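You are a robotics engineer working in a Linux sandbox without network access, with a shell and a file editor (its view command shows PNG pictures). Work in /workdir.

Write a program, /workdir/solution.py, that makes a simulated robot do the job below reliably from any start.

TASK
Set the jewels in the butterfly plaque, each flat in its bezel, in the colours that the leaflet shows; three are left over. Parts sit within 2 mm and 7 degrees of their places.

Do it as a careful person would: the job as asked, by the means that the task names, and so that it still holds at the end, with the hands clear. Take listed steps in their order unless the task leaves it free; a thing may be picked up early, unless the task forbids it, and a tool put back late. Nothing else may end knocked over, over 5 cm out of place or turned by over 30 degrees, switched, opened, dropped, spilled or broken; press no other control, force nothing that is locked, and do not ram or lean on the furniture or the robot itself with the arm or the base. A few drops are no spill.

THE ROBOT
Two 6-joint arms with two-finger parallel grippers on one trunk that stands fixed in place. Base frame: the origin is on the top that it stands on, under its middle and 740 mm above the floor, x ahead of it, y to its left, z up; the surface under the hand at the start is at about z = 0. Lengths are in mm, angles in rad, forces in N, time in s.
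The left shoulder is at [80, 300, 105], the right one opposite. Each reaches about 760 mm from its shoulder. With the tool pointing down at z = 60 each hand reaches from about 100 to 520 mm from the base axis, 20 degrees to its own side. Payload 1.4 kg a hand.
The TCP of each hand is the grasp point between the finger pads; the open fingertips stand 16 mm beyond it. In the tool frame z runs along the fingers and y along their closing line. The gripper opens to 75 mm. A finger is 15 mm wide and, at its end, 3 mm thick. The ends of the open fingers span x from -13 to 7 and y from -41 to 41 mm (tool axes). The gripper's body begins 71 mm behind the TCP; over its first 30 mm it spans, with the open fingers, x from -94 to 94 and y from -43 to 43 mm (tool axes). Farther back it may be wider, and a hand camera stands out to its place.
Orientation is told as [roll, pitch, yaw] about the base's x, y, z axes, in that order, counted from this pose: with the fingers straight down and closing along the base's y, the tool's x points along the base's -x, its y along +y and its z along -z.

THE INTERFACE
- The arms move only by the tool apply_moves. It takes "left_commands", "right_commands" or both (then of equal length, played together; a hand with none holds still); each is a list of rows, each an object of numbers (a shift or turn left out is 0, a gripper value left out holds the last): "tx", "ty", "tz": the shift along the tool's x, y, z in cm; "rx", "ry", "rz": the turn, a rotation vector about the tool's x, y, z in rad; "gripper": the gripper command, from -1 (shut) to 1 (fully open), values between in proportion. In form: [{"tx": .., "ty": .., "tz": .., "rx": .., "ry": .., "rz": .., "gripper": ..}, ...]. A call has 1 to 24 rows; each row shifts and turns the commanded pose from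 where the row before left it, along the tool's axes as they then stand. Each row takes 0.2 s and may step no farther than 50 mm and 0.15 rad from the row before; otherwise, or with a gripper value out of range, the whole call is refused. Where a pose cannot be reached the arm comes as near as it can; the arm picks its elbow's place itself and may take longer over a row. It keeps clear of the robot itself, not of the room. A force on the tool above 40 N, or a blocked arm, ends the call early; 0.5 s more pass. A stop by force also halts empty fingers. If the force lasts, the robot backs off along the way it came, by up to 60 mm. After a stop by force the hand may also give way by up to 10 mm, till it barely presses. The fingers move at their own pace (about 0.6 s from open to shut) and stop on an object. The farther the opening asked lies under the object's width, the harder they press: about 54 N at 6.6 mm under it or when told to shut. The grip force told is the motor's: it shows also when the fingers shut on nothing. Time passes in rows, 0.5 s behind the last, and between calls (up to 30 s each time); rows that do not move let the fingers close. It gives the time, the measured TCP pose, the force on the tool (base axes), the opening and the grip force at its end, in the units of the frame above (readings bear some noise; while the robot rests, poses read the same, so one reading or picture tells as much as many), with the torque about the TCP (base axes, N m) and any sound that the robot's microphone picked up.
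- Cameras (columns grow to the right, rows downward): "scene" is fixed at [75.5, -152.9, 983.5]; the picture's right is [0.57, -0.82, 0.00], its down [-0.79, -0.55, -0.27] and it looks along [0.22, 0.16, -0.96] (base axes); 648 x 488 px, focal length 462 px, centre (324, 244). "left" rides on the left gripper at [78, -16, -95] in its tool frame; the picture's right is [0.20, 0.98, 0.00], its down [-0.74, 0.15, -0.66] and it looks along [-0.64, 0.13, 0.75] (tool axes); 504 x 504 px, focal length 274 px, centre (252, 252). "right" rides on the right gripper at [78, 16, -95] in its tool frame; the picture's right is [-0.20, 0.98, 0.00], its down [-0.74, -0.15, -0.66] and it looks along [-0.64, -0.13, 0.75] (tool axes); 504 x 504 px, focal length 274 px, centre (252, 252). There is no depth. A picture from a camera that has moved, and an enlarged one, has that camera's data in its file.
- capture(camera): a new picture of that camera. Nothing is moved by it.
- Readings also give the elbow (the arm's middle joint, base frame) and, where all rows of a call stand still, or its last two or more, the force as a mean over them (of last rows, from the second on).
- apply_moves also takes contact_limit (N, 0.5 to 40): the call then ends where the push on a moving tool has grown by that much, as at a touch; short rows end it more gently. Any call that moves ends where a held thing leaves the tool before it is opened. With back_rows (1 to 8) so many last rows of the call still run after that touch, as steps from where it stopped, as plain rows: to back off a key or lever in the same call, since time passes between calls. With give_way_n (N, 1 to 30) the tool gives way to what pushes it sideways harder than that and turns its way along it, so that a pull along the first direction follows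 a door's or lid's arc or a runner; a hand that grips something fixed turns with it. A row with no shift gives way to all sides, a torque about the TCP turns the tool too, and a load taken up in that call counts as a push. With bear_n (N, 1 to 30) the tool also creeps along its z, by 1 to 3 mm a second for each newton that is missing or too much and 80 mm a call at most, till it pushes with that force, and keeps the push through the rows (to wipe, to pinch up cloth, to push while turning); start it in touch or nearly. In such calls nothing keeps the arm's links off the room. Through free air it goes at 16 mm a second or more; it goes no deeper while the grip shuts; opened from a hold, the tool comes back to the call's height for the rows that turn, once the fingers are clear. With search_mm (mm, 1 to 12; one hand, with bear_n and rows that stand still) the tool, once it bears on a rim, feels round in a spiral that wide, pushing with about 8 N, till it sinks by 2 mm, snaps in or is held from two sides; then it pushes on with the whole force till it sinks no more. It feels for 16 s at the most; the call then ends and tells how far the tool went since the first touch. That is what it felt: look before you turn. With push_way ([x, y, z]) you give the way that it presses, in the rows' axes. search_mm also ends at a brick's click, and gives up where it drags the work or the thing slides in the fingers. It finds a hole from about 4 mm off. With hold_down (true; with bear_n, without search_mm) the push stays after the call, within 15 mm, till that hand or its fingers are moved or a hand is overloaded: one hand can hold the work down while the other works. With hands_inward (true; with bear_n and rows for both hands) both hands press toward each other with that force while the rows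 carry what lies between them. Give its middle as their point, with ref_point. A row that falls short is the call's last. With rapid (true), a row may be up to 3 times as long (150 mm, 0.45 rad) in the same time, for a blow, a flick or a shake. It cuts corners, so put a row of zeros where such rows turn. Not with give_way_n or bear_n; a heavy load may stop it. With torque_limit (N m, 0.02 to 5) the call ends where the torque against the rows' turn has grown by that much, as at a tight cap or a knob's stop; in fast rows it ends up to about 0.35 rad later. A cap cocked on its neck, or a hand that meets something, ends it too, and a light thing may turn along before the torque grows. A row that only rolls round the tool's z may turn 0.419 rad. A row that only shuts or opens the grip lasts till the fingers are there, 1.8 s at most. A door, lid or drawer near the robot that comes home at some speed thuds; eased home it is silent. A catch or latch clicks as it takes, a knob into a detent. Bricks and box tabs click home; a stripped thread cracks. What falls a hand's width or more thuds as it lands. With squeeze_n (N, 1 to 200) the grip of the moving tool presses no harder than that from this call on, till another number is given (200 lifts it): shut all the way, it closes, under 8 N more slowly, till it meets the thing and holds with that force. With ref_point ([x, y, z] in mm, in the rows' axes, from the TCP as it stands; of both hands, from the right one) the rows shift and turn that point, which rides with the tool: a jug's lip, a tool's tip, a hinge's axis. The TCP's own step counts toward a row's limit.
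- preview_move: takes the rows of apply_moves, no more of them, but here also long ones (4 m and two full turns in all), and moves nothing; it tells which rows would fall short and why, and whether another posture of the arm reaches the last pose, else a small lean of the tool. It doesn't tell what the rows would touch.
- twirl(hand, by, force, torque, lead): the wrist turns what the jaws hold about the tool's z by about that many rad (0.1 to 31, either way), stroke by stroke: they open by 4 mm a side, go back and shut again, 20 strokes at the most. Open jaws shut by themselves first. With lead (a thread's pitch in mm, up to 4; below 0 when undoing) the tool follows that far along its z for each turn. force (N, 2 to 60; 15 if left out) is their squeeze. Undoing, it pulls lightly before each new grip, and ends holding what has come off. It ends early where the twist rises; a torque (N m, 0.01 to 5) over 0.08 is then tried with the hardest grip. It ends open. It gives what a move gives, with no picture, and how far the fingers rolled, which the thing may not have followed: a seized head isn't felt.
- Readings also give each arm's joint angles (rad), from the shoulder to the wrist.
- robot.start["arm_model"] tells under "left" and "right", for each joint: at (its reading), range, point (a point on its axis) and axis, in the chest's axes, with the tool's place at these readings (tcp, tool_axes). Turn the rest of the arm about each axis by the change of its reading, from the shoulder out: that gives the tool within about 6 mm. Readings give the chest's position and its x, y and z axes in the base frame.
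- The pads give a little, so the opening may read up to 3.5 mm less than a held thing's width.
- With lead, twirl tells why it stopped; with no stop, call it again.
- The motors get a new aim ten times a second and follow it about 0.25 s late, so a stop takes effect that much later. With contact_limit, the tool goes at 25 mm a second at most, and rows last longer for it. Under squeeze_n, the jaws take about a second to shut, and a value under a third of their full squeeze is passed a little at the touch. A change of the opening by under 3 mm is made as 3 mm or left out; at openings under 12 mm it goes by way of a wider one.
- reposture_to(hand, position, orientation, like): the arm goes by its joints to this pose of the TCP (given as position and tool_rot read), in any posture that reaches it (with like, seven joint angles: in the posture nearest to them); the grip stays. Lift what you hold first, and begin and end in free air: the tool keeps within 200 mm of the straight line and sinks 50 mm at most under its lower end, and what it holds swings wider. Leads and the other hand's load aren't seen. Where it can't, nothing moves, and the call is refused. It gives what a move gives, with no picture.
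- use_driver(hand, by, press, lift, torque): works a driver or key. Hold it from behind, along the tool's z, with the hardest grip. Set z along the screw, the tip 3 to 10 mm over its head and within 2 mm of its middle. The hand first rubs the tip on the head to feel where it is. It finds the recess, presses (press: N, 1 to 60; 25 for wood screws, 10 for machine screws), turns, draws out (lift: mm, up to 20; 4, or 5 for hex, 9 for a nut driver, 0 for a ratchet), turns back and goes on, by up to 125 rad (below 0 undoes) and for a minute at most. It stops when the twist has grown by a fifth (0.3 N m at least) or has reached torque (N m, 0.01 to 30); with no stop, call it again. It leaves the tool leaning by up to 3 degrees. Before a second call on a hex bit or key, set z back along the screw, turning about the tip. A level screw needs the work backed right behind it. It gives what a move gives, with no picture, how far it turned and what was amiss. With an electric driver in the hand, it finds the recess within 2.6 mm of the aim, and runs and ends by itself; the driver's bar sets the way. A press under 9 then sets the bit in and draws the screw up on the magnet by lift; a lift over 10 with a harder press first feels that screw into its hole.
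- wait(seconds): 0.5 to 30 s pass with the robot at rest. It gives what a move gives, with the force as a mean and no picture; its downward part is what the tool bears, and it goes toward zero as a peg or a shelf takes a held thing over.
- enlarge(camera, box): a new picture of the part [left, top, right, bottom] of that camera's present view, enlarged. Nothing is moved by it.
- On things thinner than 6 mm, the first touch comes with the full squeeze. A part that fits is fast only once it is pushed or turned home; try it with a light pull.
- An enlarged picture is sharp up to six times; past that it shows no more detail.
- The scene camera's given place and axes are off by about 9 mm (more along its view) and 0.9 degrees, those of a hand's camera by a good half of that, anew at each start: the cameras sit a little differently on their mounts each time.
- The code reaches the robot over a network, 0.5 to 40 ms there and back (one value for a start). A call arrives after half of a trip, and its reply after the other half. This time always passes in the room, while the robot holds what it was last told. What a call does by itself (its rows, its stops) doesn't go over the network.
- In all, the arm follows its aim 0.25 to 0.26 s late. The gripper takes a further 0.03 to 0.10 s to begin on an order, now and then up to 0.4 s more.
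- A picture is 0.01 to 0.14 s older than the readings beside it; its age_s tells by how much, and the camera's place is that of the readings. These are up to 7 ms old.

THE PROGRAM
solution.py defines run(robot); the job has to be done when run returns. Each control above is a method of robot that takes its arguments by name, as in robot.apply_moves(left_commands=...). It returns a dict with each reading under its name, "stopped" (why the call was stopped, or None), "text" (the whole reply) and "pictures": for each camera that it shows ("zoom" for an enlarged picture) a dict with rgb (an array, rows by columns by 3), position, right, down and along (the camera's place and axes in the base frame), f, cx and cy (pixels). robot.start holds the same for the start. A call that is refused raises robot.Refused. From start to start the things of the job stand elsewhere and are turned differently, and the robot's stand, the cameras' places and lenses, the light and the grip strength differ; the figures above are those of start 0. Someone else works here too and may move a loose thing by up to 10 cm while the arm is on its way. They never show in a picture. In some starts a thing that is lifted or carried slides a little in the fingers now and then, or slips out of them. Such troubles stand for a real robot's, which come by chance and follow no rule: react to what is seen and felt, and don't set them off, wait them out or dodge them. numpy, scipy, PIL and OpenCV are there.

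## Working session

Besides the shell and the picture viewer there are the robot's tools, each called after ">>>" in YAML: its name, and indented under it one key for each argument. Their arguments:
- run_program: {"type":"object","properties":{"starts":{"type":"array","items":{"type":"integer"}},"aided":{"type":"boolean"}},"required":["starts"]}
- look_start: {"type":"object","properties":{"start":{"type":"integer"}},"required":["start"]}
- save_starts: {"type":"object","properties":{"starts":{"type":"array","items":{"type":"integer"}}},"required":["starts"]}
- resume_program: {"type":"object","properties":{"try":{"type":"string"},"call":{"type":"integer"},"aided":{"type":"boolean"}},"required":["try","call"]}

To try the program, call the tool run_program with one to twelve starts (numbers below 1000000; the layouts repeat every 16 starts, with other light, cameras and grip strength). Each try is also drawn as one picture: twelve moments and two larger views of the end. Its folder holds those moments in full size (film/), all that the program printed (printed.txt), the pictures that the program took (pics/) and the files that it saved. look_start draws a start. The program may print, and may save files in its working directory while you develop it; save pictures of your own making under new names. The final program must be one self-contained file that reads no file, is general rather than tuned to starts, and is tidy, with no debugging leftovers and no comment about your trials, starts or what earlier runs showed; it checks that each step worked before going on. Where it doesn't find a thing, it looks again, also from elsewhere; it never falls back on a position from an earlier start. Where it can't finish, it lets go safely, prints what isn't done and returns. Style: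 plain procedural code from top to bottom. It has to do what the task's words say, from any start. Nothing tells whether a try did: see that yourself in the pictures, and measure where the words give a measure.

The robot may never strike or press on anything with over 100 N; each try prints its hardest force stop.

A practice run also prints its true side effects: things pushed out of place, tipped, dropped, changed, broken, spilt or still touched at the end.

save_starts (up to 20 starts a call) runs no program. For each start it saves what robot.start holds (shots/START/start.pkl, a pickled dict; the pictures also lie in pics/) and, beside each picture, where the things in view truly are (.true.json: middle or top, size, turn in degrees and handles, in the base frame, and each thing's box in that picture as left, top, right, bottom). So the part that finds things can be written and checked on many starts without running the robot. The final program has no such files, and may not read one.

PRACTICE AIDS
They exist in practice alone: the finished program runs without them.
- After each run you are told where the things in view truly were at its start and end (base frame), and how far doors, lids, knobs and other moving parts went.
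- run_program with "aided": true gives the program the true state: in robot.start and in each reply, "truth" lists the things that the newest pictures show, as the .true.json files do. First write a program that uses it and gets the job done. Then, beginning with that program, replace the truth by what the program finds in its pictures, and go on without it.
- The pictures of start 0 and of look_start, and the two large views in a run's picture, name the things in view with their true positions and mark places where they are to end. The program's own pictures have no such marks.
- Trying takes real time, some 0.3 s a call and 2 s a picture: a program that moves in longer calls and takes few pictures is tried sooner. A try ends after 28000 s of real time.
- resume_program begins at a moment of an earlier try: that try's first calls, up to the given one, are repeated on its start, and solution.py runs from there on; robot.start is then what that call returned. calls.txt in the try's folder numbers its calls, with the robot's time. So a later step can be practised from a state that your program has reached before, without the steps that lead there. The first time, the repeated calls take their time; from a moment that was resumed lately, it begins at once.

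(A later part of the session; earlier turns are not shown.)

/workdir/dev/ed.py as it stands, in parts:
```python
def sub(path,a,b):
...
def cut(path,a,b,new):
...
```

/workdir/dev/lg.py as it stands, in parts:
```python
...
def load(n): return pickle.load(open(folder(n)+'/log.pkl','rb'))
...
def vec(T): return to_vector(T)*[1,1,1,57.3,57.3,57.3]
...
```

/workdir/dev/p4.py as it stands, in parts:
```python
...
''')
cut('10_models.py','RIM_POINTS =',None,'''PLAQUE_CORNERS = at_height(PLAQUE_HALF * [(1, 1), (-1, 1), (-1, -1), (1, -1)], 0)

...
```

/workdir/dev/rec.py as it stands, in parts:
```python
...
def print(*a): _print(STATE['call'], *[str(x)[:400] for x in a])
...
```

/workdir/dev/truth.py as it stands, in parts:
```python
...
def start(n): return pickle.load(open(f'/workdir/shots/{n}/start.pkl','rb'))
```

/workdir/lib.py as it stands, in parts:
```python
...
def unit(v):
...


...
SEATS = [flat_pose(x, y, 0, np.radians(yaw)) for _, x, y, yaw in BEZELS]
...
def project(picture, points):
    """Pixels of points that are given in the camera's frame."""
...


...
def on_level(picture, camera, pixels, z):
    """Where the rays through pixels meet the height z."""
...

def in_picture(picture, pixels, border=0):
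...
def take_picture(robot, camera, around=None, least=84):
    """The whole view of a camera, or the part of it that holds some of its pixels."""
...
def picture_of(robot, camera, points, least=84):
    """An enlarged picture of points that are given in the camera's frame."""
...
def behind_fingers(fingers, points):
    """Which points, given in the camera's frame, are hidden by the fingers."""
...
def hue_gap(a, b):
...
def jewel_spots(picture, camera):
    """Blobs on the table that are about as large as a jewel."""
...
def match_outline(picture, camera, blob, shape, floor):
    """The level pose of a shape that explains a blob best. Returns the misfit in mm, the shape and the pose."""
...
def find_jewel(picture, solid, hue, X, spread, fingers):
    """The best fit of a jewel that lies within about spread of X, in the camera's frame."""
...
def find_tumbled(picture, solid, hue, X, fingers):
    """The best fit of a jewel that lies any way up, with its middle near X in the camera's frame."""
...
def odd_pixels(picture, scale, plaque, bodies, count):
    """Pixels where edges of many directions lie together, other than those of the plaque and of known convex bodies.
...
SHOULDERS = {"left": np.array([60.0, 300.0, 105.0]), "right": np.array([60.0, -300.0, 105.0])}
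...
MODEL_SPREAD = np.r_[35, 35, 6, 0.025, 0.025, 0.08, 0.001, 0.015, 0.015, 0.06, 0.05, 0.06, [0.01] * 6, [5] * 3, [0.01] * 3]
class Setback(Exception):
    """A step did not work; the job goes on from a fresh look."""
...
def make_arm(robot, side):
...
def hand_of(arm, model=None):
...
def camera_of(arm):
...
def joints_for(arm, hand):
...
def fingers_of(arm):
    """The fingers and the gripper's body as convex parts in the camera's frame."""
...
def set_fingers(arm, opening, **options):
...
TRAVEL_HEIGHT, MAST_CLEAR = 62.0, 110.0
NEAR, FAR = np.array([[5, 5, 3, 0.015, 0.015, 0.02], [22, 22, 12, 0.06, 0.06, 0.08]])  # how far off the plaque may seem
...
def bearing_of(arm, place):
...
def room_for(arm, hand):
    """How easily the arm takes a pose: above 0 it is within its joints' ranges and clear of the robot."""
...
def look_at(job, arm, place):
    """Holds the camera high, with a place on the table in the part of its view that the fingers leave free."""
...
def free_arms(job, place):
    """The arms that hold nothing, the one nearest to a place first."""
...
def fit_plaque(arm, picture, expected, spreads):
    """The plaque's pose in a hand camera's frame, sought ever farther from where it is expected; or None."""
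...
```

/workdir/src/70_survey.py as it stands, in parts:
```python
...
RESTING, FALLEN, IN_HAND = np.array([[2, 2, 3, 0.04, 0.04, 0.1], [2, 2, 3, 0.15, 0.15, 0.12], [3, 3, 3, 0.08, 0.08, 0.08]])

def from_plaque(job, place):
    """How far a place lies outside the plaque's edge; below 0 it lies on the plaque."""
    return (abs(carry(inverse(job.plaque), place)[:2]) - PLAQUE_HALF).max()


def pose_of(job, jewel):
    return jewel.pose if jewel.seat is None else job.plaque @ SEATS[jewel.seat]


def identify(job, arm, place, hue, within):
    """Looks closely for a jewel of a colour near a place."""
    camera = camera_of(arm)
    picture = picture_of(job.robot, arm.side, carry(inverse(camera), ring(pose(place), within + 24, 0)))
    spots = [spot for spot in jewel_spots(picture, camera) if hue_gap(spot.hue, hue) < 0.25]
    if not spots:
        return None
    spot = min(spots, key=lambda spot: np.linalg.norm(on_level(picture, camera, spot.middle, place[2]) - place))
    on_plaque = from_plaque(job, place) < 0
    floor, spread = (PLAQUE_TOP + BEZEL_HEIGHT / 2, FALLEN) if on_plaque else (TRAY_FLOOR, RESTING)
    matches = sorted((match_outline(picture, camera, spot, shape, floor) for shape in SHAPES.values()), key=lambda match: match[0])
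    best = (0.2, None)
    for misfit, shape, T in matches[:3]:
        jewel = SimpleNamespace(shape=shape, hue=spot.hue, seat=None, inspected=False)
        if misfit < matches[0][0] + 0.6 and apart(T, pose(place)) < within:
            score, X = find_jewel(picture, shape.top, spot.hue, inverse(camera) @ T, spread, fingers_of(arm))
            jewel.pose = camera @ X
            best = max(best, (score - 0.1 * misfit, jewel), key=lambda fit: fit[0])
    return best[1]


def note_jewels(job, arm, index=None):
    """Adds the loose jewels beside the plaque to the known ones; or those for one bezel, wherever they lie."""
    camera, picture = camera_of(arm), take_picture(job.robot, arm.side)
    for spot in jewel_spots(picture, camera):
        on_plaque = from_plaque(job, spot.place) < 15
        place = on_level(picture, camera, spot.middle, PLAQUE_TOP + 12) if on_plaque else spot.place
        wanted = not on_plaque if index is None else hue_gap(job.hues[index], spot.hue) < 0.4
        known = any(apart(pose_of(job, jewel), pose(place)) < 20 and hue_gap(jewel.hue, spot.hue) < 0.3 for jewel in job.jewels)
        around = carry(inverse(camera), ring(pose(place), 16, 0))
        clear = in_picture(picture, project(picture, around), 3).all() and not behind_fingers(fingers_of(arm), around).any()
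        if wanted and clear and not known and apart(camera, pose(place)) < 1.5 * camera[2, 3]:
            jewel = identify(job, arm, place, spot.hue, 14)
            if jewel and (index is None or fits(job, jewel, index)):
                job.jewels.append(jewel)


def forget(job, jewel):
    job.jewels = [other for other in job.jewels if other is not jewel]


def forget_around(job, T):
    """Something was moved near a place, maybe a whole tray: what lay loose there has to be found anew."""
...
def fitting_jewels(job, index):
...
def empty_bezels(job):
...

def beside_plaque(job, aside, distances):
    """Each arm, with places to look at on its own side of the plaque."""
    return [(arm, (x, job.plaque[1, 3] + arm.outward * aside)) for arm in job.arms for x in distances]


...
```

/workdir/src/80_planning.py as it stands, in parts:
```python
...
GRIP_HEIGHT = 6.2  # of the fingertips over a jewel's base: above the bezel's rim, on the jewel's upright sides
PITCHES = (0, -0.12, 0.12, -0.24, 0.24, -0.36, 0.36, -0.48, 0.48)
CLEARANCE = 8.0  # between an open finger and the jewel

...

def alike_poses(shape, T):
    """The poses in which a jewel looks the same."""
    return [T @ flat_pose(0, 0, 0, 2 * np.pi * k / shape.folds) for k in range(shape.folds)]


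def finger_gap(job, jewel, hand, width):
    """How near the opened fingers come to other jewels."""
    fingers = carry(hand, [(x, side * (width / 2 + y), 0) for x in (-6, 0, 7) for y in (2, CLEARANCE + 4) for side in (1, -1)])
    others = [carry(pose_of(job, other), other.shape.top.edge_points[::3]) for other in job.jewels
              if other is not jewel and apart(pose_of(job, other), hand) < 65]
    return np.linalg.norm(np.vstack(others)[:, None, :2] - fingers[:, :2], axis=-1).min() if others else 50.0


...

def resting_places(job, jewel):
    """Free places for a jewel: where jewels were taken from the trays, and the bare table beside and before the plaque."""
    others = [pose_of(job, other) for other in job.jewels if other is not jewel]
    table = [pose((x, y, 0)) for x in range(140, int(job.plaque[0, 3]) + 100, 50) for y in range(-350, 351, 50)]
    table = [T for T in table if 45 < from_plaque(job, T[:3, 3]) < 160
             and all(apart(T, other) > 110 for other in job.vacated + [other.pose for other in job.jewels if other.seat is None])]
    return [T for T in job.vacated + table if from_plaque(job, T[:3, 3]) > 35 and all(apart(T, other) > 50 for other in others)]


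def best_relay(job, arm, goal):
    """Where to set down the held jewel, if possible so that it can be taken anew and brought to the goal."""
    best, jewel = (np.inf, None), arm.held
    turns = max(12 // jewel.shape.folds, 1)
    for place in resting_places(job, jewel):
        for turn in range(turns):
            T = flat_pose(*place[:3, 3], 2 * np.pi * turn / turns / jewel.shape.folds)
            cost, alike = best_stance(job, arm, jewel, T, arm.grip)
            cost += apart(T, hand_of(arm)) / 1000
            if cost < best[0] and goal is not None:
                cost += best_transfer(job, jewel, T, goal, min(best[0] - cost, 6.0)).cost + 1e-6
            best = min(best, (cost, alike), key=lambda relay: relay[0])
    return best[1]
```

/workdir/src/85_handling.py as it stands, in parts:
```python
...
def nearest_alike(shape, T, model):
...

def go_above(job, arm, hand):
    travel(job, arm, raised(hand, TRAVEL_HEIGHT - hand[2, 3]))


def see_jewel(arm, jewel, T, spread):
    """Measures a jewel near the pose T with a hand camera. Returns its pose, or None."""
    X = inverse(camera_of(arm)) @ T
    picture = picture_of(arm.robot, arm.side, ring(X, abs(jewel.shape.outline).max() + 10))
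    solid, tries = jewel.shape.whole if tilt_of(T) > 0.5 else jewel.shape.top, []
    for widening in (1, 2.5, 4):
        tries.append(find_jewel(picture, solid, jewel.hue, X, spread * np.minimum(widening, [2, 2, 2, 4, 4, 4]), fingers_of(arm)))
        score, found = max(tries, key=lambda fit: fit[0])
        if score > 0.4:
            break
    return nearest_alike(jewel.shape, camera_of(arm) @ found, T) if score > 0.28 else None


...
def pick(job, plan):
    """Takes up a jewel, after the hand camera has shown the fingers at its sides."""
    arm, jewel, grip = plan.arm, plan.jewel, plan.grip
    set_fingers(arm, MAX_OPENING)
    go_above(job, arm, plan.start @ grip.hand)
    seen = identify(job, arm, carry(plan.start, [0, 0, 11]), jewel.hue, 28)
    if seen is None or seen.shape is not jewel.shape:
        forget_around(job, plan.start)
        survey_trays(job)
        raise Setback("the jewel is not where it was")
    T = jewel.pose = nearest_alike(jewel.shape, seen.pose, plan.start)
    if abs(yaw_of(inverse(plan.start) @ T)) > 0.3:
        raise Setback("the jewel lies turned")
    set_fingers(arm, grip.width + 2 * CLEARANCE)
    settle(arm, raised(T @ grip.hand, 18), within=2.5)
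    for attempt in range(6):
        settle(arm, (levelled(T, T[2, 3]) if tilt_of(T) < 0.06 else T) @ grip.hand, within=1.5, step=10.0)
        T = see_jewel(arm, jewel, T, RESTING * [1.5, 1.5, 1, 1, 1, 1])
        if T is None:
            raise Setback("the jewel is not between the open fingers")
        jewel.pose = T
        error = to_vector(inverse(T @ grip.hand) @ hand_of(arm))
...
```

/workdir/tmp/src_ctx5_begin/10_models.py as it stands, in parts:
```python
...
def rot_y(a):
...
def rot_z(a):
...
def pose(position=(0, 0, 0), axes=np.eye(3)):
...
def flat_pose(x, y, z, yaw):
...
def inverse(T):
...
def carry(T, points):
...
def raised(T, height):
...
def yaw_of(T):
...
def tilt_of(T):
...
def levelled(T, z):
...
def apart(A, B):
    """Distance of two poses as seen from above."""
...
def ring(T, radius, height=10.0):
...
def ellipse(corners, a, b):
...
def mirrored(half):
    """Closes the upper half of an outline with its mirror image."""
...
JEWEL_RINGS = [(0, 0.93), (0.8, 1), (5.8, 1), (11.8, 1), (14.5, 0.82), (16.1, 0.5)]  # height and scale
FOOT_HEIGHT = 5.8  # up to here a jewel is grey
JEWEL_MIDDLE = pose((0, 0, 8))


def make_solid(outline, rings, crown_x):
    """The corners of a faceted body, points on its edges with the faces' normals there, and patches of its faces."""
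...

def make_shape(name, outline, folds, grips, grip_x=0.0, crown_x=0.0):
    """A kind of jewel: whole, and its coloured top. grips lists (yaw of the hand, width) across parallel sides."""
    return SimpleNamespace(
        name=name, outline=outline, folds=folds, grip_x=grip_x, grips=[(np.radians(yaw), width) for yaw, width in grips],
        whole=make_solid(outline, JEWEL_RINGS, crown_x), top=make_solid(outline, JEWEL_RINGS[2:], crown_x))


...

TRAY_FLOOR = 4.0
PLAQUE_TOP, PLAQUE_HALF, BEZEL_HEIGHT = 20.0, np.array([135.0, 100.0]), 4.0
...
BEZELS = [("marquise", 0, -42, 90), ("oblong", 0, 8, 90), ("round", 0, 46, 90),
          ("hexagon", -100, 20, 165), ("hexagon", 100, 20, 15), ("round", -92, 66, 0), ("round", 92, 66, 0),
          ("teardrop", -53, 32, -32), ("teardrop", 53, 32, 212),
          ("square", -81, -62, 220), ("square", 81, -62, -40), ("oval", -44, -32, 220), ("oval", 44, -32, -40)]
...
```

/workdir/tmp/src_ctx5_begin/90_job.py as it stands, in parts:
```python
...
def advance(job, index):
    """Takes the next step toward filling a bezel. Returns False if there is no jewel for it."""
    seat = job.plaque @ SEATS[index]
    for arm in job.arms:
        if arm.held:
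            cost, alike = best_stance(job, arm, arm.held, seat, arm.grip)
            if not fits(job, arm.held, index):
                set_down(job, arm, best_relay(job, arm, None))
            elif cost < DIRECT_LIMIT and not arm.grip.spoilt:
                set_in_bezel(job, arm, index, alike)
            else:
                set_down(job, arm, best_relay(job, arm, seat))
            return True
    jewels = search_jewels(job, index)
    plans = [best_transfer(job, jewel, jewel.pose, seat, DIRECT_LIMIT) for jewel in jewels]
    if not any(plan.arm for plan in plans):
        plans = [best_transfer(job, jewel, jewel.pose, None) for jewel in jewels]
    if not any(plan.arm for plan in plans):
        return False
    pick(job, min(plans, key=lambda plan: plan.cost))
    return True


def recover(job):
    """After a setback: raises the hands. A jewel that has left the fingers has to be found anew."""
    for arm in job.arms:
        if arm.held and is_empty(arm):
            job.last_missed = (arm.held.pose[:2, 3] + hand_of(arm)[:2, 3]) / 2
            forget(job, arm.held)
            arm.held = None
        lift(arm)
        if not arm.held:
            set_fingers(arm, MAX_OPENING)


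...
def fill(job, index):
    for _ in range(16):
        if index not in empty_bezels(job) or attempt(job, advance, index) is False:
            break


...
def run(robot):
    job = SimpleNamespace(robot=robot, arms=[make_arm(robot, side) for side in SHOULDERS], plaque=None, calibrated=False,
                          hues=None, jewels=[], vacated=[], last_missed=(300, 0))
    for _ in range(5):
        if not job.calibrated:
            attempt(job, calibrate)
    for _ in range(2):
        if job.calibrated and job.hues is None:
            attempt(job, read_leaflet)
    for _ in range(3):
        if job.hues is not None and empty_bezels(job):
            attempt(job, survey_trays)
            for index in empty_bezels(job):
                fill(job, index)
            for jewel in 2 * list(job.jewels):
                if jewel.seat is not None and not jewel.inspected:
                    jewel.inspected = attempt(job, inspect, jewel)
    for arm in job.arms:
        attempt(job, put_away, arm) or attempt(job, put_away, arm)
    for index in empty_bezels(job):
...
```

```bash
cd /workdir/dev && cat > e.py <<'EOF'
from ed import *
cut('10_models.py','def make_shape','TRAY_FLOOR =','''def make_shape(name, outline, folds, grips, spare_grips=(), crown_x=0.0):
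    """A kind of jewel: whole, and its coloured top. A grip is the yaw of the hand in degrees, the width and the place in x.

    The spare grips, most of them over corners, serve for a jewel that has tipped over."""
    return SimpleNamespace(name=name, outline=outline, folds=folds, grips=grips, spare_grips=list(spare_grips),
                           whole=make_solid(outline, JEWEL_RINGS, crown_x), top=make_solid(outline, JEWEL_RINGS[2:], crown_x))


SHAPES = {shape.name: shape for shape in [
    make_shape("round", ellipse(16, 10.5, 10.5), 16, [(11.25, 20.6, 0)]),
    make_shape("hexagon", ellipse(6, 12.5, 12.5), 6, [(0, 21.6, 0)], [(30, 25, 0)]),
    make_shape("oval", ellipse(14, 16, 11), 2, [(0, 21.4, 0)], [(90, 32, 0)]),
    make_shape("square", mirrored([(9.5, 7.5), (7.5, 9.5), (-7.5, 9.5), (-9.5, 7.5)]), 4, [(0, 19, 0)], [(45, 24, 0)]),
    make_shape("oblong", mirrored([(13.5, 5), (9.5, 9), (-9.5, 9), (-13.5, 5)]), 2, [(0, 18, 0), (90, 27, 0)]),
    make_shape("marquise", mirrored([(20.1, 0), (12.55, 6.05), (4.55, 8.5), (-4.55, 8.5), (-12.55, 6.05), (-20.1, 0)]),
               2, [(0, 17, 0)], [(90, 40.2, 0)]),
    make_shape("teardrop", mirrored([(25.6, 0), (14.7, 8.5), (2.3, 13.5), (-5.1, 13.5), (-11.4, 9.8), (-15, 3.55)]),
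               1, [(0, 27, -1), (180, 27, -1)],
               [(yaw, 27.3, 0) for yaw in (26, -26, 154, -154)] + [(90, 40.6, 5.3), (-90, 40.6, 5.3)], crown_x=3.5)]}

''')
sub('10_models.py','JEWEL_MIDDLE = pose((0, 0, 8))\n','JEWEL_MIDDLE = pose((0, 0, 8))\nTIPPED = 0.5  # a jewel that leans more has to be set upright first\n')

cut('70_survey.py','def from_plaque','def pose_of','''def from_plaque(job, places):
    """How far places lie outside the plaque's edge; below 0 they lie on the plaque."""
    return (abs(carry(inverse(job.plaque), places)[..., :2]) - PLAQUE_HALF).max(-1)


''')
cut('70_survey.py','def identify','def forget(job','''def place_of(job, picture, camera, pixel):
    """The middle of a jewel that shows at a pixel: on the plaque, or else beside it."""
    place = on_level(picture, camera, pixel, PLAQUE_TOP + 11)
    return place if from_plaque(job, place) < 5 else on_level(picture, camera, pixel, TRAY_FLOOR + 10)


def new_jewel(shape, hue, T):
    return SimpleNamespace(shape=shape, hue=hue, pose=T, seat=None, inspected=False)


def identify_upright(job, arm, picture, spot):
    """The jewel that explains a coloured spot best if it rests on its base; or None."""
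    camera = camera_of(arm)
    on_plaque = from_plaque(job, place_of(job, picture, camera, spot.middle)) < 0
    floor, spread = (PLAQUE_TOP + BEZEL_HEIGHT / 2, FALLEN) if on_plaque else (TRAY_FLOOR, RESTING)
    matches = sorted((match_outline(picture, camera, spot, shape, floor) for shape in SHAPES.values()), key=lambda match: match[0])
    best = (0.2, None)
    for misfit, shape, T in matches[:3]:
        if misfit < matches[0][0] + 0.6:
            score, X = find_jewel(picture, shape.top, spot.hue, inverse(camera) @ T, spread, fingers_of(arm))
            best = max(best, (score - 0.1 * misfit, new_jewel(shape, spot.hue, camera @ X)), key=lambda fit: fit[0])
    return best[1]


def identify(job, arm, place, hue, within, shape=None):
    """Looks closely for a jewel of a colour near a place. If its shape is given, it may lie any way up."""
    camera = camera_of(arm)
    picture = picture_of(job.robot, arm.side, carry(inverse(camera), ring(pose(place), within + 24, 0)))
    spots = [(on_level(picture, camera, spot.middle, place[2]), spot) for spot in jewel_spots(picture, camera)
             if hue_gap(spot.hue, hue) < 0.25]
    spots = sorted((pair for pair in spots if np.linalg.norm(pair[0] - place) < within), key=lambda pair: np.linalg.norm(pair[0] - place))
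    jewel = identify_upright(job, arm, picture, spots[0][1]) if spots else None
    if shape is None or jewel and jewel.shape is shape:
        return jewel
    for middle in [place] + [middle for middle, _ in spots[:1]]:
        score, X = find_tumbled(picture, shape.whole, hue, inverse(camera) @ pose(middle), fingers_of(arm))
        if score > 0.5:
            return new_jewel(shape, hue, camera @ X)
    return None


def is_known(job, place, hue, within):
    return any(apart(pose_of(job, jewel) @ JEWEL_MIDDLE, pose(place)) < within and hue_gap(jewel.hue, hue) < 0.3 for jewel in job.jewels)


def note_jewel(job, arm, place, hue, index):
    """Adds the jewel near a place to the known ones, if there is a new one. With an index it has to fit that bezel."""
    camera = camera_of(arm)
    around = carry(inverse(camera), ring(pose(place), 16, 0))
    wide = job.robot.start["pictures"][arm.side]
    clear = in_picture(wide, project(wide, around), 3).all() and not behind_fingers(fingers_of(arm), around).any()
    if clear and not is_known(job, place, hue, 20 if index is None else 13) and apart(camera, pose(place)) < 1.5 * camera[2, 3]:
        jewel = identify(job, arm, place, hue, 14, None if index is None else SHAPES[BEZELS[index][0]])
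        if jewel and not is_known(job, (jewel.pose @ JEWEL_MIDDLE)[:3, 3], hue, 13):
            job.jewels.append(jewel)


def note_coloured(job, arm, index=None):
    """Notes the jewels beside the plaque that show by their colour; or those for one bezel, wherever they lie."""
    camera, picture = camera_of(arm), take_picture(job.robot, arm.side)
    for spot in jewel_spots(picture, camera):
        place = place_of(job, picture, camera, spot.middle)
        if from_plaque(job, place) > 15 if index is None else hue_gap(job.hues[index], spot.hue) < 0.4:
            note_jewel(job, arm, place, spot.hue, index)


def note_strays(job, arm, place, index):
    """A jewel that lies upside down shows little colour. This looks at whatever else is unexplained around a place."""
    view = inverse(camera_of(arm))
    picture = picture_of(job.robot, arm.side, carry(view, ring(pose((*place, 0)), 110)))
    plaque = fit_plaque(arm, picture, view @ job.plaque, [None, NEAR])
    bodies = fingers_of(arm) + [carry(view @ pose_of(job, jewel), jewel.shape.whole.corners) for jewel in job.jewels]
    scale = picture["f"] / carry(view, (*place, 0))[2]
    for pixel in odd_pixels(picture, scale, view @ job.plaque if plaque is None else plaque, bodies, 4):
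        if is_short(job, index):
            note_jewel(job, arm, place_of(job, picture, camera_of(arm), pixel), job.hues[index], index)


''')
cut('70_survey.py','def beside_plaque',None,'''def is_short(job, index):
    """Whether fewer jewels for a bezel are known than the plaque still needs of that kind."""
    alike = [other for other in empty_bezels(job)
             if BEZELS[other][0] == BEZELS[index][0] and hue_gap(job.hues[other], job.hues[index]) < 0.4]
    return len(fitting_jewels(job, index)) < len(alike)


def beside_plaque(job, aside, distances):
    """Each arm, with places to look at on its own side of the plaque."""
    return [(arm, (x, job.plaque[1, 3] + arm.outward * aside)) for arm in job.arms for x in distances]


def survey_trays(job):
    for arm, place in beside_plaque(job, 280, (420, 280, 150)):
        look_at(job, arm, place)
        note_coloured(job, arm)


def search_jewels(job, index):
    """The loose jewels for a bezel. While one is missing it looks from place to place, first where one was lost."""
    views = [(arm, job.last_missed) for arm in free_arms(job, job.last_missed)]
    views += beside_plaque(job, 230, (330, 180, 520)) + beside_plaque(job, 0, (180, 330, 520)) + beside_plaque(job, 340, (400, 220))
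    for arm, place in views:
        if is_short(job, index):
            look_at(job, arm, place)
            note_coloured(job, arm, index)
        if is_short(job, index):
            note_strays(job, arm, place, index)
    return fitting_jewels(job, index)
''')

cut('80_planning.py','CLEARANCE = 8.0','def alike_poses','''LEANS = ((-0.82, 0.58), (-0.68, 0.5), (-0.5, 0.35), (-0.25, 0.15))  # ranges of the hand's pitch for setting a jewel down
CLEARANCE = 8.0  # between an open finger and the jewel
# Outer points of the fingers and the camera; y counts from the finger's inner side.
HAND_OUTLINE = [(22, 8, 30), (52, 16, 52), (88, 22, 68), (-12, 22, 70), (-85, 8, 104), (-100, 8, 120)]
WRIST_POINT = (41.5, 0, 230)


def grips_of(shape):
    """Poses of the hand in the frame of an upright jewel, with the jewel's width there and a cost."""
    return [SimpleNamespace(width=width, spoilt=False, cost=3 * abs(pitch) + 6 * pitch ** 2 + 0.02 * width,
                            hand=pose((x, 0, GRIP_HEIGHT + 4.5 * abs(pitch)), rot_z(np.radians(yaw)) @ rot_y(pitch)))
            for yaw, width, x in shape.grips for pitch in PITCHES]


def righting_grips(shape):
    """Grips from all round a tipped jewel. The nearer the hand gets to its crown, the more upright it can set it down."""
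    return [SimpleNamespace(width=width, spoilt=True, cost=3 * pitch ** 2 + 0.02 * width,
                            hand=pose((x, 0, 7.5), rot_z(np.radians(yaw)) @ rot_y(pitch)) @ pose((0, 0, -2.2)))
            for yaw, width, x in shape.grips + shape.spare_grips for pitch in np.arange(-3.1, 3.15, 0.05)]


''')
cut('80_planning.py','def finger_gap','def resting_places','''def open_points(hand, width, points):
    """Points of one finger and the same of the other, opened for a jewel."""
    return carry(hand, [(x, side * (width / 2 + CLEARANCE + y), z) for x, y, z in points for side in (1, -1)])


def crowding(job, jewel, T, grip):
    """A cost for fingertips near the floor or other jewels. It is infinite where the hand or the wrist would touch something."""
    hand, bottom = T @ grip.hand, carry(T, jewel.shape.whole.corners)[:, 2].min()
    tips = open_points(hand, grip.width, [(x, y, 0) for x in (-6, 0, 7) for y in (-6, 4)])
    outline = open_points(hand, grip.width, HAND_OUTLINE)
    others = cKDTree(np.vstack([[1e4, 1e4]] + [carry(pose_of(job, other), other.shape.top.edge_points[::3])[:, :2] for other in job.jewels
                                               if other is not jewel and apart(pose_of(job, other), hand) < 200]))
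    tips_over, outline_over = (points[:, 2] - np.where(from_plaque(job, points) < 3, PLAQUE_TOP, bottom) for points in (tips, outline))
    outline_over -= 7 * (others.query(outline[:, :2])[0] < 25)
    ahead, aside, _ = carry(hand, WRIST_POINT) - job.plaque[:3, 3]
    at_leaflet = abs(aside) < 280 and ahead > max(190, hand[0, 3] - job.plaque[0, 3] + 45)
    if tips_over.min() < 0 or outline_over.min() < 13 or at_leaflet or abs(aside) > 530:
        return np.inf
    return 0.5 * max(5 - others.query(tips[:, :2])[0].min(), 0) ** 2 + 0.15 * max(4 - tips_over.min(), 0) ** 2


def stance_cost(job, arm, jewel, T, grip):
    """How hard it is for an arm to have a jewel at the pose T. What was tried before costs more."""
    hand = T @ grip.hand
    if tilt_of(hand) > 1.0 or room_for(arm, hand) <= 0:
        return np.inf
    room = min(room_for(arm, hand), room_for(arm, raised(hand, TRAVEL_HEIGHT - hand[2, 3])))
    if room <= 0:
        return np.inf
    cost = 0.12 * joints_for(arm, hand)[5] ** 2 + 3 * max(0.2 - room, 0) + bearing_of(arm, hand[:3, 3])[0] / 1000
    cost += 0.6 * sum(apart(hand, tried) < 15 and abs(hand - tried)[:3, :3].max() < 0.2 for tried in job.tried)
    return cost + 4 * hand[2, 1] ** 2 + crowding(job, jewel, T, grip)


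def best_stance(job, arm, jewel, T, grip):
    """The easiest way for an arm to have a jewel at the pose T: its cost, and the one of the alike poses to take."""
    return min(((stance_cost(job, arm, jewel, alike, grip), alike) for alike in alike_poses(jewel.shape, T)), key=lambda stance: stance[0])


def best_transfer(job, jewel, start, goal, limit=np.inf):
    """The best arm and grip to take a jewel up at one pose and, if a goal is given, to set it down there."""
    best = SimpleNamespace(cost=limit, arm=None)
    grips = righting_grips(jewel.shape) if tilt_of(start) > TIPPED else grips_of(jewel.shape)
    for grip in sorted(grips, key=lambda grip: grip.cost):
        for arm in job.arms:
            if grip.cost < best.cost and (goal is None or not grip.spoilt):
                cost, alike = best_stance(job, arm, jewel, start, grip)
                if goal is not None and cost + grip.cost < best.cost:
                    cost += best_stance(job, arm, jewel, goal, grip)[0]
                if cost + grip.cost < best.cost:
                    best = SimpleNamespace(cost=cost + grip.cost, arm=arm, grip=grip, jewel=jewel, start=alike)
    return best


''')
cut('80_planning.py','def best_relay',None,'''def resting_poses(arm, place):
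    """Poses of the held jewel on a place: level, or as near to that as the hand can lean."""
    pitch = np.arctan2(-arm.grip.hand[2, 0], arm.grip.hand[2, 2])
    for lean in {np.clip(pitch, *limits) for limits in LEANS}:
        T = pose(axes=rot_y(lean) @ arm.grip.hand[:3, :3].T) @ inverse(JEWEL_MIDDLE)
        T = raised(T, -carry(T, arm.held.shape.whole.corners)[:, 2].min())
        yield from (flat_pose(*place[:3, 3], yaw) @ T for yaw in np.arange(0, 6.2, np.pi / 6))


def best_relay(job, arm, goal):
    """Where to set down the held jewel, if possible so that it comes to rest upright and can be brought to the goal."""
    best, jewel = (np.inf, None), arm.held
    relays = [(stance_cost(job, arm, jewel, T, arm.grip) + 8 * tilt_of(T) + apart(T, hand_of(arm)) / 1000, T, place[2, 3])
              for place in resting_places(job, jewel) for T in resting_poses(arm, place)]
    for cost, T, floor in sorted(relays, key=lambda relay: relay[0])[:120]:
        if cost < best[0] and goal is not None:
            limit = min(best[0] - cost + 1e-6, 6.0)
            cost += limit if tilt_of(T) > 0.7 else best_transfer(job, jewel, levelled(T, floor), goal, limit).cost
        best = min(best, (cost, T), key=lambda relay: relay[0])
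    return best[1]
''')

sub('85_handling.py','''def go_above(job, arm, hand):
''','''def go_above(job, arm, hand):
    job.tried.append(hand)
''')
sub('85_handling.py','tilt_of(T) > 0.5 else','tilt_of(T) > TIPPED else')
sub('85_handling.py','ring(X, abs(jewel.shape.outline).max() + 10))','ring(X, abs(jewel.shape.outline).max() + 10) if tilt_of(T) < TIPPED else\n ring(inverse(camera_of(arm)) @ pose((T @ JEWEL_MIDDLE)[:3, 3]), abs(jewel.shape.outline).max() + 10, 0))')
cut('85_handling.py','    X = inverse(camera_of(arm)) @ T\n','    solid, tries','''    X = inverse(camera_of(arm)) @ T
    picture = picture_of(arm.robot, arm.side, ring(pose((X @ JEWEL_MIDDLE)[:3, 3]), abs(jewel.shape.outline).max() + 10, 0))
''')
cut('85_handling.py','    seen = identify(job, arm, carry(plan.start','    set_fingers(arm, grip.width','''    seen = identify(job, arm, (plan.start @ JEWEL_MIDDLE)[:3, 3], jewel.hue, 28, jewel.shape)
    if seen is None:
        forget_around(job, plan.start)
        survey_trays(job)
        raise Setback("the jewel is not where it was")
    T = jewel.pose = nearest_alike(jewel.shape, seen.pose, plan.start)
    if abs(yaw_of(inverse(plan.start) @ T)) > 0.3 or np.linalg.norm((T - plan.start)[2, :3]) > 0.12:
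        raise Setback("the jewel lies turned")
''')
sub('85_handling.py','if from_plaque(job, T[:3, 3]) > 35 and all(','if tilt_of(T) < 0.1 and from_plaque(job, T[:3, 3]) > 35 and all(')
sub('90_job.py','''    jewels = search_jewels(job, index)
''','''    jewels = search_jewels(job, index)
    if not jewels:
        return False
    jewels = [jewel for jewel in jewels if from_plaque(job, jewel.pose[:3, 3]) < 0] or jewels
''')
sub('90_job.py','''    if not any(plan.arm for plan in plans):
        return False
''','''    if not any(plan.arm for plan in plans):
        job.last_missed = jewels[0].pose[:2, 3]
        forget(job, jewels[0])
        raise Setback("no hand can get at the jewel")
''')
sub('90_job.py','job.last_missed = (arm.held.pose[:2, 3] + hand_of(arm)[:2, 3]) / 2','job.last_missed = hand_of(arm)[:2, 3]')
sub('90_job.py','for _ in range(16):','for _ in range(24):')
sub('90_job.py','vacated=[], last','vacated=[], tried=[], last')
EOF
python3 e.py && cd .. && sed -i 's/note_jewels/note_coloured note_strays/' dev/rec.py && ./build.sh && cat dev/t6.py dev/x5.py; ls tmp/*.pkl
```

```text
import sys;sys.path.insert(0,'/workdir')
from lib import *
from truth import *
import time
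names="blue red yellow teal teal pink pink purple purple orange orange green green".split()
for n in range(16):
    class R: start=start(n)
    T=truth(n);P=[t for t in T if 'plaque' in t['name']][0]
    job=SimpleNamespace(robot=R,arms=[make_arm(R,s) for s in SHOULDERS],vacated=[],scene=given_camera(R.start['pictures']['scene']))
    for a in job.arms: a.calibrated=True
    job.plaque=flat_pose(*P['centre'][:2],20,np.radians(P['yaw']))
    g=guess_plaque(R.start['pictures']['scene'],job.scene)
    if abs(wrapped(yaw_of(g)-yaw_of(job.plaque)))>1: print('yaw differs',np.degrees(yaw_of(g)),P['yaw'])
    job.jewels=[SimpleNamespace(col=t['name'].split()[0],shape=SHAPES[t['name'].split()[1]],seat=None,pose=flat_pose(*t['centre'][:2],4,np.radians(t['yaw']))) for t in T if t['name'].endswith('jewel')]
    out=[];t0=time.time()
    for i in range(13):
        J=[j for j in job.jewels if j.seat is None and j.col==names[i] and j.shape.name==BEZELS[i][0]]
        if not J: out.append('  ?  ');continue
        seat=job.plaque@SEATS[i]
        p=min([best_transfer(job,j,j.pose,seat,5) for j in J],key=lambda p:p.cost)
        if p.arm: out.append('%s%.1f/%d'%(p.arm.side[0],p.cost,round(tilt_of(p.grip.hand)/.12)))
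        else:
            p=min([best_transfer(job,j,j.pose,None) for j in J],key=lambda p:p.cost)
            if not p.arm: out.append('UNREACH');continue
            job.vacated.append(p.jewel.pose);r=best_relay(job,p.arm,p.jewel,p.grip,seat)
            out.append('RELAY(%s/%d %s)'%(p.arm.side[0],round(tilt_of(p.grip.hand)/.12),None if r is None else r[:3,3].round().astype(int)))
        job.vacated.append(p.jewel.pose);p.jewel.seat=i
    print(n,*out,round(time.time()-t0))


def _run(robot):
    r = robot.capture(camera="left"); t = r["truth"]; print(type(t), str(t)[:380])
tmp/drops.pkl
tmp/layout0.pkl
tmp/layout1.pkl
tmp/layout10.pkl
tmp/layout11.pkl
tmp/layout12.pkl
tmp/layout13.pkl
tmp/layout14.pkl
tmp/layout15.pkl
tmp/layout2.pkl
tmp/layout3.pkl
tmp/layout4.pkl
tmp/layout5.pkl
tmp/layout6.pkl
tmp/layout7.pkl
tmp/layout8.pkl
tmp/layout9.pkl
tmp/lines.pkl
tmp/views3.pkl
```

```bash
cd /workdir/dev && python3 -c "
import pickle;L=pickle.load(open('../tmp/layout0.pkl','rb'));print(type(L),str(L)[:600])"; cat truth.py
```

```text
<class 'list'> [{'name': 'butterfly plaque', 'centre': [329.0, 122.0, 12.0], 'size': [270.0, 200.0, 24.0], 'yaw': -17.0, 'tilt': 0, 'foot_top_z': [0.0, 24.0], 'box': [0, 0, 163, 234]}, {'name': 'yellow round jewel', 'centre': [328.0, 346.0, 12.0], 'size': [21.0, 21.0, 16.0], 'yaw': -22.0, 'tilt': 0, 'foot_top_z': [4.0, 20.0], 'box': [327, 40, 365, 81]}, {'name': 'red oblong jewel', 'centre': [195.0, -167.0, 12.0], 'size': [27.0, 18.0, 16.0], 'yaw': 6.0, 'tilt': 0, 'foot_top_z': [4.0, 20.0]}, {'name': 'blue marquise jewel', 'centre': [267.0, -229.0, 12.0], 'size': [40.0, 17.0, 16.0], 'yaw': 17.0, 'tilt': 0, '
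import json,glob,numpy as np,pickle
def truth(n):
    T={}
    for f in glob.glob(f'/workdir/shots/{n}/pics/*.true.json'):
        for t in json.load(open(f))['things']: T[(t['name'],*t['centre'])]=t
    return list(T.values())
def start(n): return pickle.load(open(f'/workdir/shots/{n}/start.pkl','rb'))
```

```bash
cd /workdir/dev && cat > t6.py <<'EOF'
from lg import *
from truth import start
import time
NS=SimpleNamespace
names="blue red yellow teal teal pink pink purple purple orange orange green green".split()
def make(n):
    class R: pass
    R.start=start(n)
    T=pickle.load(open(f'/workdir/tmp/layout{n}.pkl','rb'));P=[t for t in T if 'plaque' in t['name']][0]
    job=NS(robot=R,arms=[make_arm(R,s) for s in SHOULDERS],vacated=[],tried=[])
    for a in job.arms: a.model=np.zeros(len(MODEL_SPREAD))
    job.plaque=flat_pose(*P['centre'][:2],20,np.radians(P['yaw']-90))
    job.jewels=[NS(col=t['name'].split()[0],shape=SHAPES[t['name'].split()[1]],seat=None,pose=flat_pose(*t['centre'][:2],4,np.radians(t['yaw']))) for t in T if t['name'].endswith('jewel')]
    return job
def pitch(g): return np.arctan2(-g[2,0],g[2,2])
if __name__=='__main__':
  for n in map(int,sys.argv[1:] or range(16)):
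    job=make(n);out=[];t0=time.time()
    for i in range(13):
        J=[j for j in job.jewels if j.seat is None and j.col==names[i] and j.shape.name==BEZELS[i][0]]
        if not J: out.append('  ?  ');continue
        seat=job.plaque@SEATS[i]
        p=min([best_transfer(job,j,j.pose,seat,5) for j in J],key=lambda p:p.cost)
        if p.arm: out.append('%s%.1f/%d'%(p.arm.side[0],p.cost,round(pitch(p.grip.hand)/.12)))
        else:
            p=min([best_transfer(job,j,j.pose,None) for j in J],key=lambda p:p.cost)
            if not p.arm: out.append('UNREACH');continue
            job.vacated.append(p.jewel.pose);p.arm.held,p.arm.grip=p.jewel,p.grip;t1=time.time();r=best_relay(job,p.arm,seat);p.arm.held=None
            out.append('RELAY(%s/%d %s>%.1f %.0fs)'%(p.arm.side[0],round(pitch(p.grip.hand)/.12),None if r is None else '%.1f'%tilt_of(r),best_transfer(job,p.jewel,levelled(r,4),seat,9).cost,time.time()-t1))
        job.vacated.append(p.jewel.pose);p.jewel.seat=i
    print(n,*out,round(time.time()-t0))
EOF
python3 - <<'EOF'
from lg import *
for s in (32,35,39):
    L=load(f'20/{s}');e=[e for e in L if e['kind']=='fill'][0];P=[t for t in pickle.load(open(f'/workdir/tmp/layout{s%16}.pkl','rb')) if 'plaque' in t['name']][0]
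    print(vec(e['args'][0]['plaque'])[[0,1,5]],P['centre'],P['yaw'])
EOF
python3 t6.py
```

```text
[322.73 127.09 -14.63] [329.0, 122.0, 12.0] -17.0
[253.83  62.19 -83.9 ] [240.0, 63.0, 12.0] -84.0
[230.01  -7.6   18.92] [224.0, -10.0, 12.0] 18.0
0 r4.2/3 l2.8/-2 l1.1/0 l3.2/-3 r1.5/0 l1.1/0 l1.4/0 RELAY(r/0 0.0>1.5 0s) RELAY(r/0 0.0>1.4 1s) l1.0/0 r1.4/0 l1.1/0 l1.3/0 1
1 r1.1/0 r3.4/-2 l1.1/0 r1.2/0 r2.7/-2 l1.0/0 l1.7/0 r1.6/0 RELAY(r/1 0.0>1.8 1s) r1.0/0 l3.2/-3 l1.4/0 l2.0/-1 1
2 r1.2/0 r1.3/0 l1.2/0 r1.0/0 r2.1/0 l1.0/0 l0.9/0 r1.2/0 r2.4/0 r1.1/0 l0.9/0 l1.1/0 l1.6/0 0
3 r2.0/-1 r1.3/0 l1.0/0 r1.8/-1 r1.3/0 l1.3/0 l2.1/1 r1.6/0 r2.0/0 l1.0/0 r1.6/0 l1.2/0 l1.0/0 0
4 r1.4/0 r1.3/0 l1.5/0 r2.3/-2 r1.1/0 l1.2/0 l3.0/1 RELAY(r/0 0.0>1.4 0s) r3.9/3 l1.0/0 r1.0/0 l1.0/0 l1.4/0 1
5 r1.5/0 r1.7/0 l1.4/0 r1.6/0 r1.1/0 l1.0/0 l2.7/1 RELAY(r/0 0.0>1.6 0s) r4.5/4 l0.9/0 r0.9/0 l1.1/0 l1.5/0 1
6 l1.8/0 l1.4/0 l1.1/0 l1.5/0 r3.1/-3 l1.3/0 l0.9/0 RELAY(r/0 0.0>1.4 0s) l3.1/-2 l1.1/0 l1.7/-1 l1.2/0 l1.1/0 1
7 r1.8/0 r1.7/0 l1.1/0 r1.5/0 r1.1/0 l0.9/0 l3.0/2 RELAY(r/0 0.0>1.6 0s) r4.5/4 l1.0/0 r0.9/0 l1.3/0 l1.3/0 0
8 l1.8/0 l1.0/0 l1.0/0 l1.2/0 r2.5/-2 l1.0/0 l1.0/0 l4.6/3 RELAY(r/0 0.0>1.2 0s) l1.0/0 l1.7/0 l1.1/0 l1.2/0 0
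9 r2.1/-1 r1.5/0 l1.1/0 r1.0/0 r1.9/-1 l1.9/0 l1.5/0 r1.2/0 r3.8/3 r1.4/0 l1.1/0 l1.9/-1 l1.3/0 0
10 r1.1/0 r1.4/0 l1.2/0 r1.0/0 r1.8/-1 l1.3/0 l1.0/0 r1.1/0 RELAY(r/-1 0.0>1.5 0s) r1.1/0 l0.9/0 l1.3/0 l1.4/0 1
11 RELAY(r/0 0.0>1.1 0s) r2.3/-2 l1.0/0 r1.4/0 r4.1/3 l1.1/0 l0.9/0 r1.8/-1 r3.5/2 l1.6/0 l3.1/-3 l1.3/0 l1.4/0 0
12 r1.1/0 r1.1/0 l2.1/0 r1.6/0 r2.5/-2 l1.6/-1 l4.1/-4 RELAY(r/0 0.0>1.5 0s) r2.7/-2 l1.0/0 r1.4/0 l1.3/0 l2.2/0 1
13 l1.9/0 l1.4/0 l1.1/0 l1.6/0 l2.0/0 l1.4/0 l0.9/0 l1.6/0 l2.1/0 l1.2/0 l1.2/0 l1.2/0 l1.1/0 0
14 r1.0/0 r1.4/0 l1.3/0 r0.9/0 r1.3/0 l1.9/0 l1.3/0 r1.2/0 RELAY(r/0 0.0>1.4 0s) r0.9/0 l1.5/-1 l2.3/-2 l1.7/0 1
15 l1.8/0 l1.3/0 l1.0/0 l1.2/0 r3.2/1 l0.9/0 l1.0/0 l2.0/0 l1.9/0 l1.5/0 l1.4/0 l1.5/0 l1.3/0 0
```

```bash
cd /workdir/dev && sed -i "s/P\['yaw'\]-90/P['yaw']/" t6.py && python3 t6.py | sed 's/ [lr][012]\.[0-9]\/-\?[0-9]//g' && cat > t13.py <<'EOF'
from t6 import *
from scipy.optimize import minimize
def com(sh):
    c=sh.whole.corners;H=ConvexHull(c);m=c.mean(0);v=np.array([abs(np.linalg.det(c[s]-m)) for s in H.simplices]);return v@((c[H.simplices].sum(1)+m)/4)/v.sum()
def rest(sh,T,floor):
    c=sh.whole.corners-com(sh);R=T[:3,:3].copy();p=carry(T,com(sh))
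    for k in range(1500):
        w=c@R.T;lo=w[w[:,2].argmin()];ax=np.cross(lo,[0,0,1.]);R=Rotation.from_rotvec(unit(ax)*0.01*(1-k/1520)).as_matrix()@R
    return pose((*p[:2],floor-(c@R.T)[:,2].min()),R)@pose(-com(sh))
rng=np.random.default_rng(int(sys.argv[1]));res=[]
for it in range(int(sys.argv[2])):
    n=rng.integers(16);job=make(n);i=rng.integers(13)
    for k in range(i+1):
        j=[j for j in job.jewels if j.seat is None and j.col==names[k] and j.shape.name==BEZELS[k][0]][0];job.vacated.append(j.pose)
        if k<i: j.seat=k
    seat=job.plaque@SEATS[i]
    while 1:
        p=j.pose[:3,3]+(seat[:3,3]-j.pose[:3,3])*rng.uniform(0,1.1)+rng.normal(size=3)*25;d=from_plaque(job,p)
        if abs(d)>8 and not -8<d<12 and all(apart(pose_of(job,o),pose(p))>30 for o in job.jewels if o is not j): break
    while 1:
        T=rest(j.shape,pose(p,Rotation.random(random_state=rng.integers(1e6)).as_matrix())@inverse(JEWEL_MIDDLE),20 if d<0 else 2)
        if tilt_of(T)>0.5: break
    j.pose=T;s=f'{n} {j.shape.name} ({p[0]:.0f},{p[1]:.0f}) d{d:.0f} ';t0=time.time();ok=False
    for step in range(5):
        s+='%.0f '%np.degrees(tilt_of(j.pose))
        if tilt_of(j.pose)<0.3: ok=best_transfer(job,j,j.pose,seat,5).arm is not None;s+='direct' if ok else 'relay';ok=True;break
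        pl=best_transfer(job,j,j.pose,None)
        if pl.arm is None: s+='NOPICK';break
        H=pl.start@pl.grip.hand;job.tried.append(H);pl.arm.held,pl.arm.grip=j,pl.grip;r=best_relay(job,pl.arm,seat);pl.arm.held=None
        if r is None: s+='NORELAY';break
        job.tried.append(r@pl.grip.hand)
        s+='[%s w%.0f %.2f r%.2f>%.2f %.0f] '%(pl.arm.side[0],pl.grip.width,pitch(H),H[2,1],pitch(r@pl.grip.hand),np.degrees(tilt_of(r)))
        j.pose=rest(j.shape,r,carry(r,j.shape.whole.corners)[:,2].min())
    res.append((ok,step,time.time()-t0))
    if it<14 or not ok or step>2: print(s,'%.0fs'%(time.time()-t0))
print(np.mean(res,0),np.max(res,0))
EOF
python3 t13.py 0 80
```

```text
0 r3.2/-3 r4.2/-4 r4.0/3 RELAY(r/0 0.0>1.3 1s) 1
1 r3.4/-2 r3.0/1 0
2 0
3 r3.1/-3 l4.5/3 0
4 RELAY(r/3 0.0>1.9 1s) 1
5 RELAY(r/4 0.0>1.6 0s) 1
6 RELAY(r/0 0.0>1.3 0s) 1
7 r4.6/4 RELAY(r/0 0.0>1.6 0s) 1
8 l3.4/-3 RELAY(r/-2 0.0>1.2 0s) 1
9 l3.0/2 r3.0/1 RELAY(r/3 0.0>1.2 0s) 1
10 0
11 RELAY(r/0 0.0>1.1 0s) r3.3/2 1
12 RELAY(r/-2 0.0>1.4 0s) l4.1/-4 1
13 0
14 0
15 l3.1/-3 l4.3/4 0
13 teardrop (358,47) d35 90 NOPICK 0s
14 round (112,183) d108 180 [r w21 -0.79 r-0.00>0.58 101] 90 [r w21 0.57 r0.00>-0.82 10] 0 direct 1s
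13 round (387,242) d-64 90 [l w21 0.22 r0.00>-0.82 30] 0 direct 1s
0 oblong (322,147) d-78 90 [l w27 -0.82 r-0.00>0.58 10] 0 direct 0s
11 square (337,421) d192 90 [l w19 0.52 r0.00>-0.82 13] 0 direct 1s
7 square (201,-137) d14 122 NOPICK 0s
9 round (211,183) d106 124 [r w21 -0.67 r-0.00>0.58 53] 0 direct 0s
0 oblong (172,-138) d195 180 [l w18 -0.79 r-0.00>0.58 101] 90 [l w18 -0.57 r0.00>0.58 24] 0 direct 1s
12 square (291,197) d165 180 [l w19 -0.79 r0.00>0.58 101] 90 [r w19 -0.82 r0.00>0.58 10] 0 direct 1s
4 oval (340,270) d172 90 [l w32 0.27 r-0.00>-0.82 28] 0 direct 0s
8 teardrop (327,296) d-26 90 NOPICK 0s
6 round (366,138) d-70 124 [l w21 -0.77 r0.00>0.58 47] 0 direct 0s
14 round (231,-35) d-56 90 [r w21 -0.82 r0.00>0.58 10] 0 direct 0s
1 oval (346,-62) d-65 180 [r w21 -0.79 r0.00>0.58 101] 90 [l w21 -0.77 r0.00>0.58 13] 0 direct 2s
12 square (422,-171) d12 90 NOPICK 0s
6 round (354,357) d19 90 NOPICK 0s
3 teardrop (310,-107) d42 180 [r w41 -0.79 r0.00>0.58 101] 90 NOPICK 0s
12 teardrop (575,-303) d188 90 NOPICK 0s
0 teardrop (382,136) d-71 180 [l w27 -0.74 r-0.00>0.58 104] 180 [l w27 -0.79 r0.00>0.58 101] 90 NOPICK 1s
9 square (335,124) d20 90 NOPICK 0s
8 teardrop (250,209) d-76 90 NOPICK 0s
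10 teardrop (169,-145) d50 90 NOPICK 0s
15 teardrop (208,83) d14 90 NOPICK 0s
5 teardrop (243,-143) d15 90 NOPICK 0s
[0.84 1.2  0.47] [1.   2.   1.81]
```

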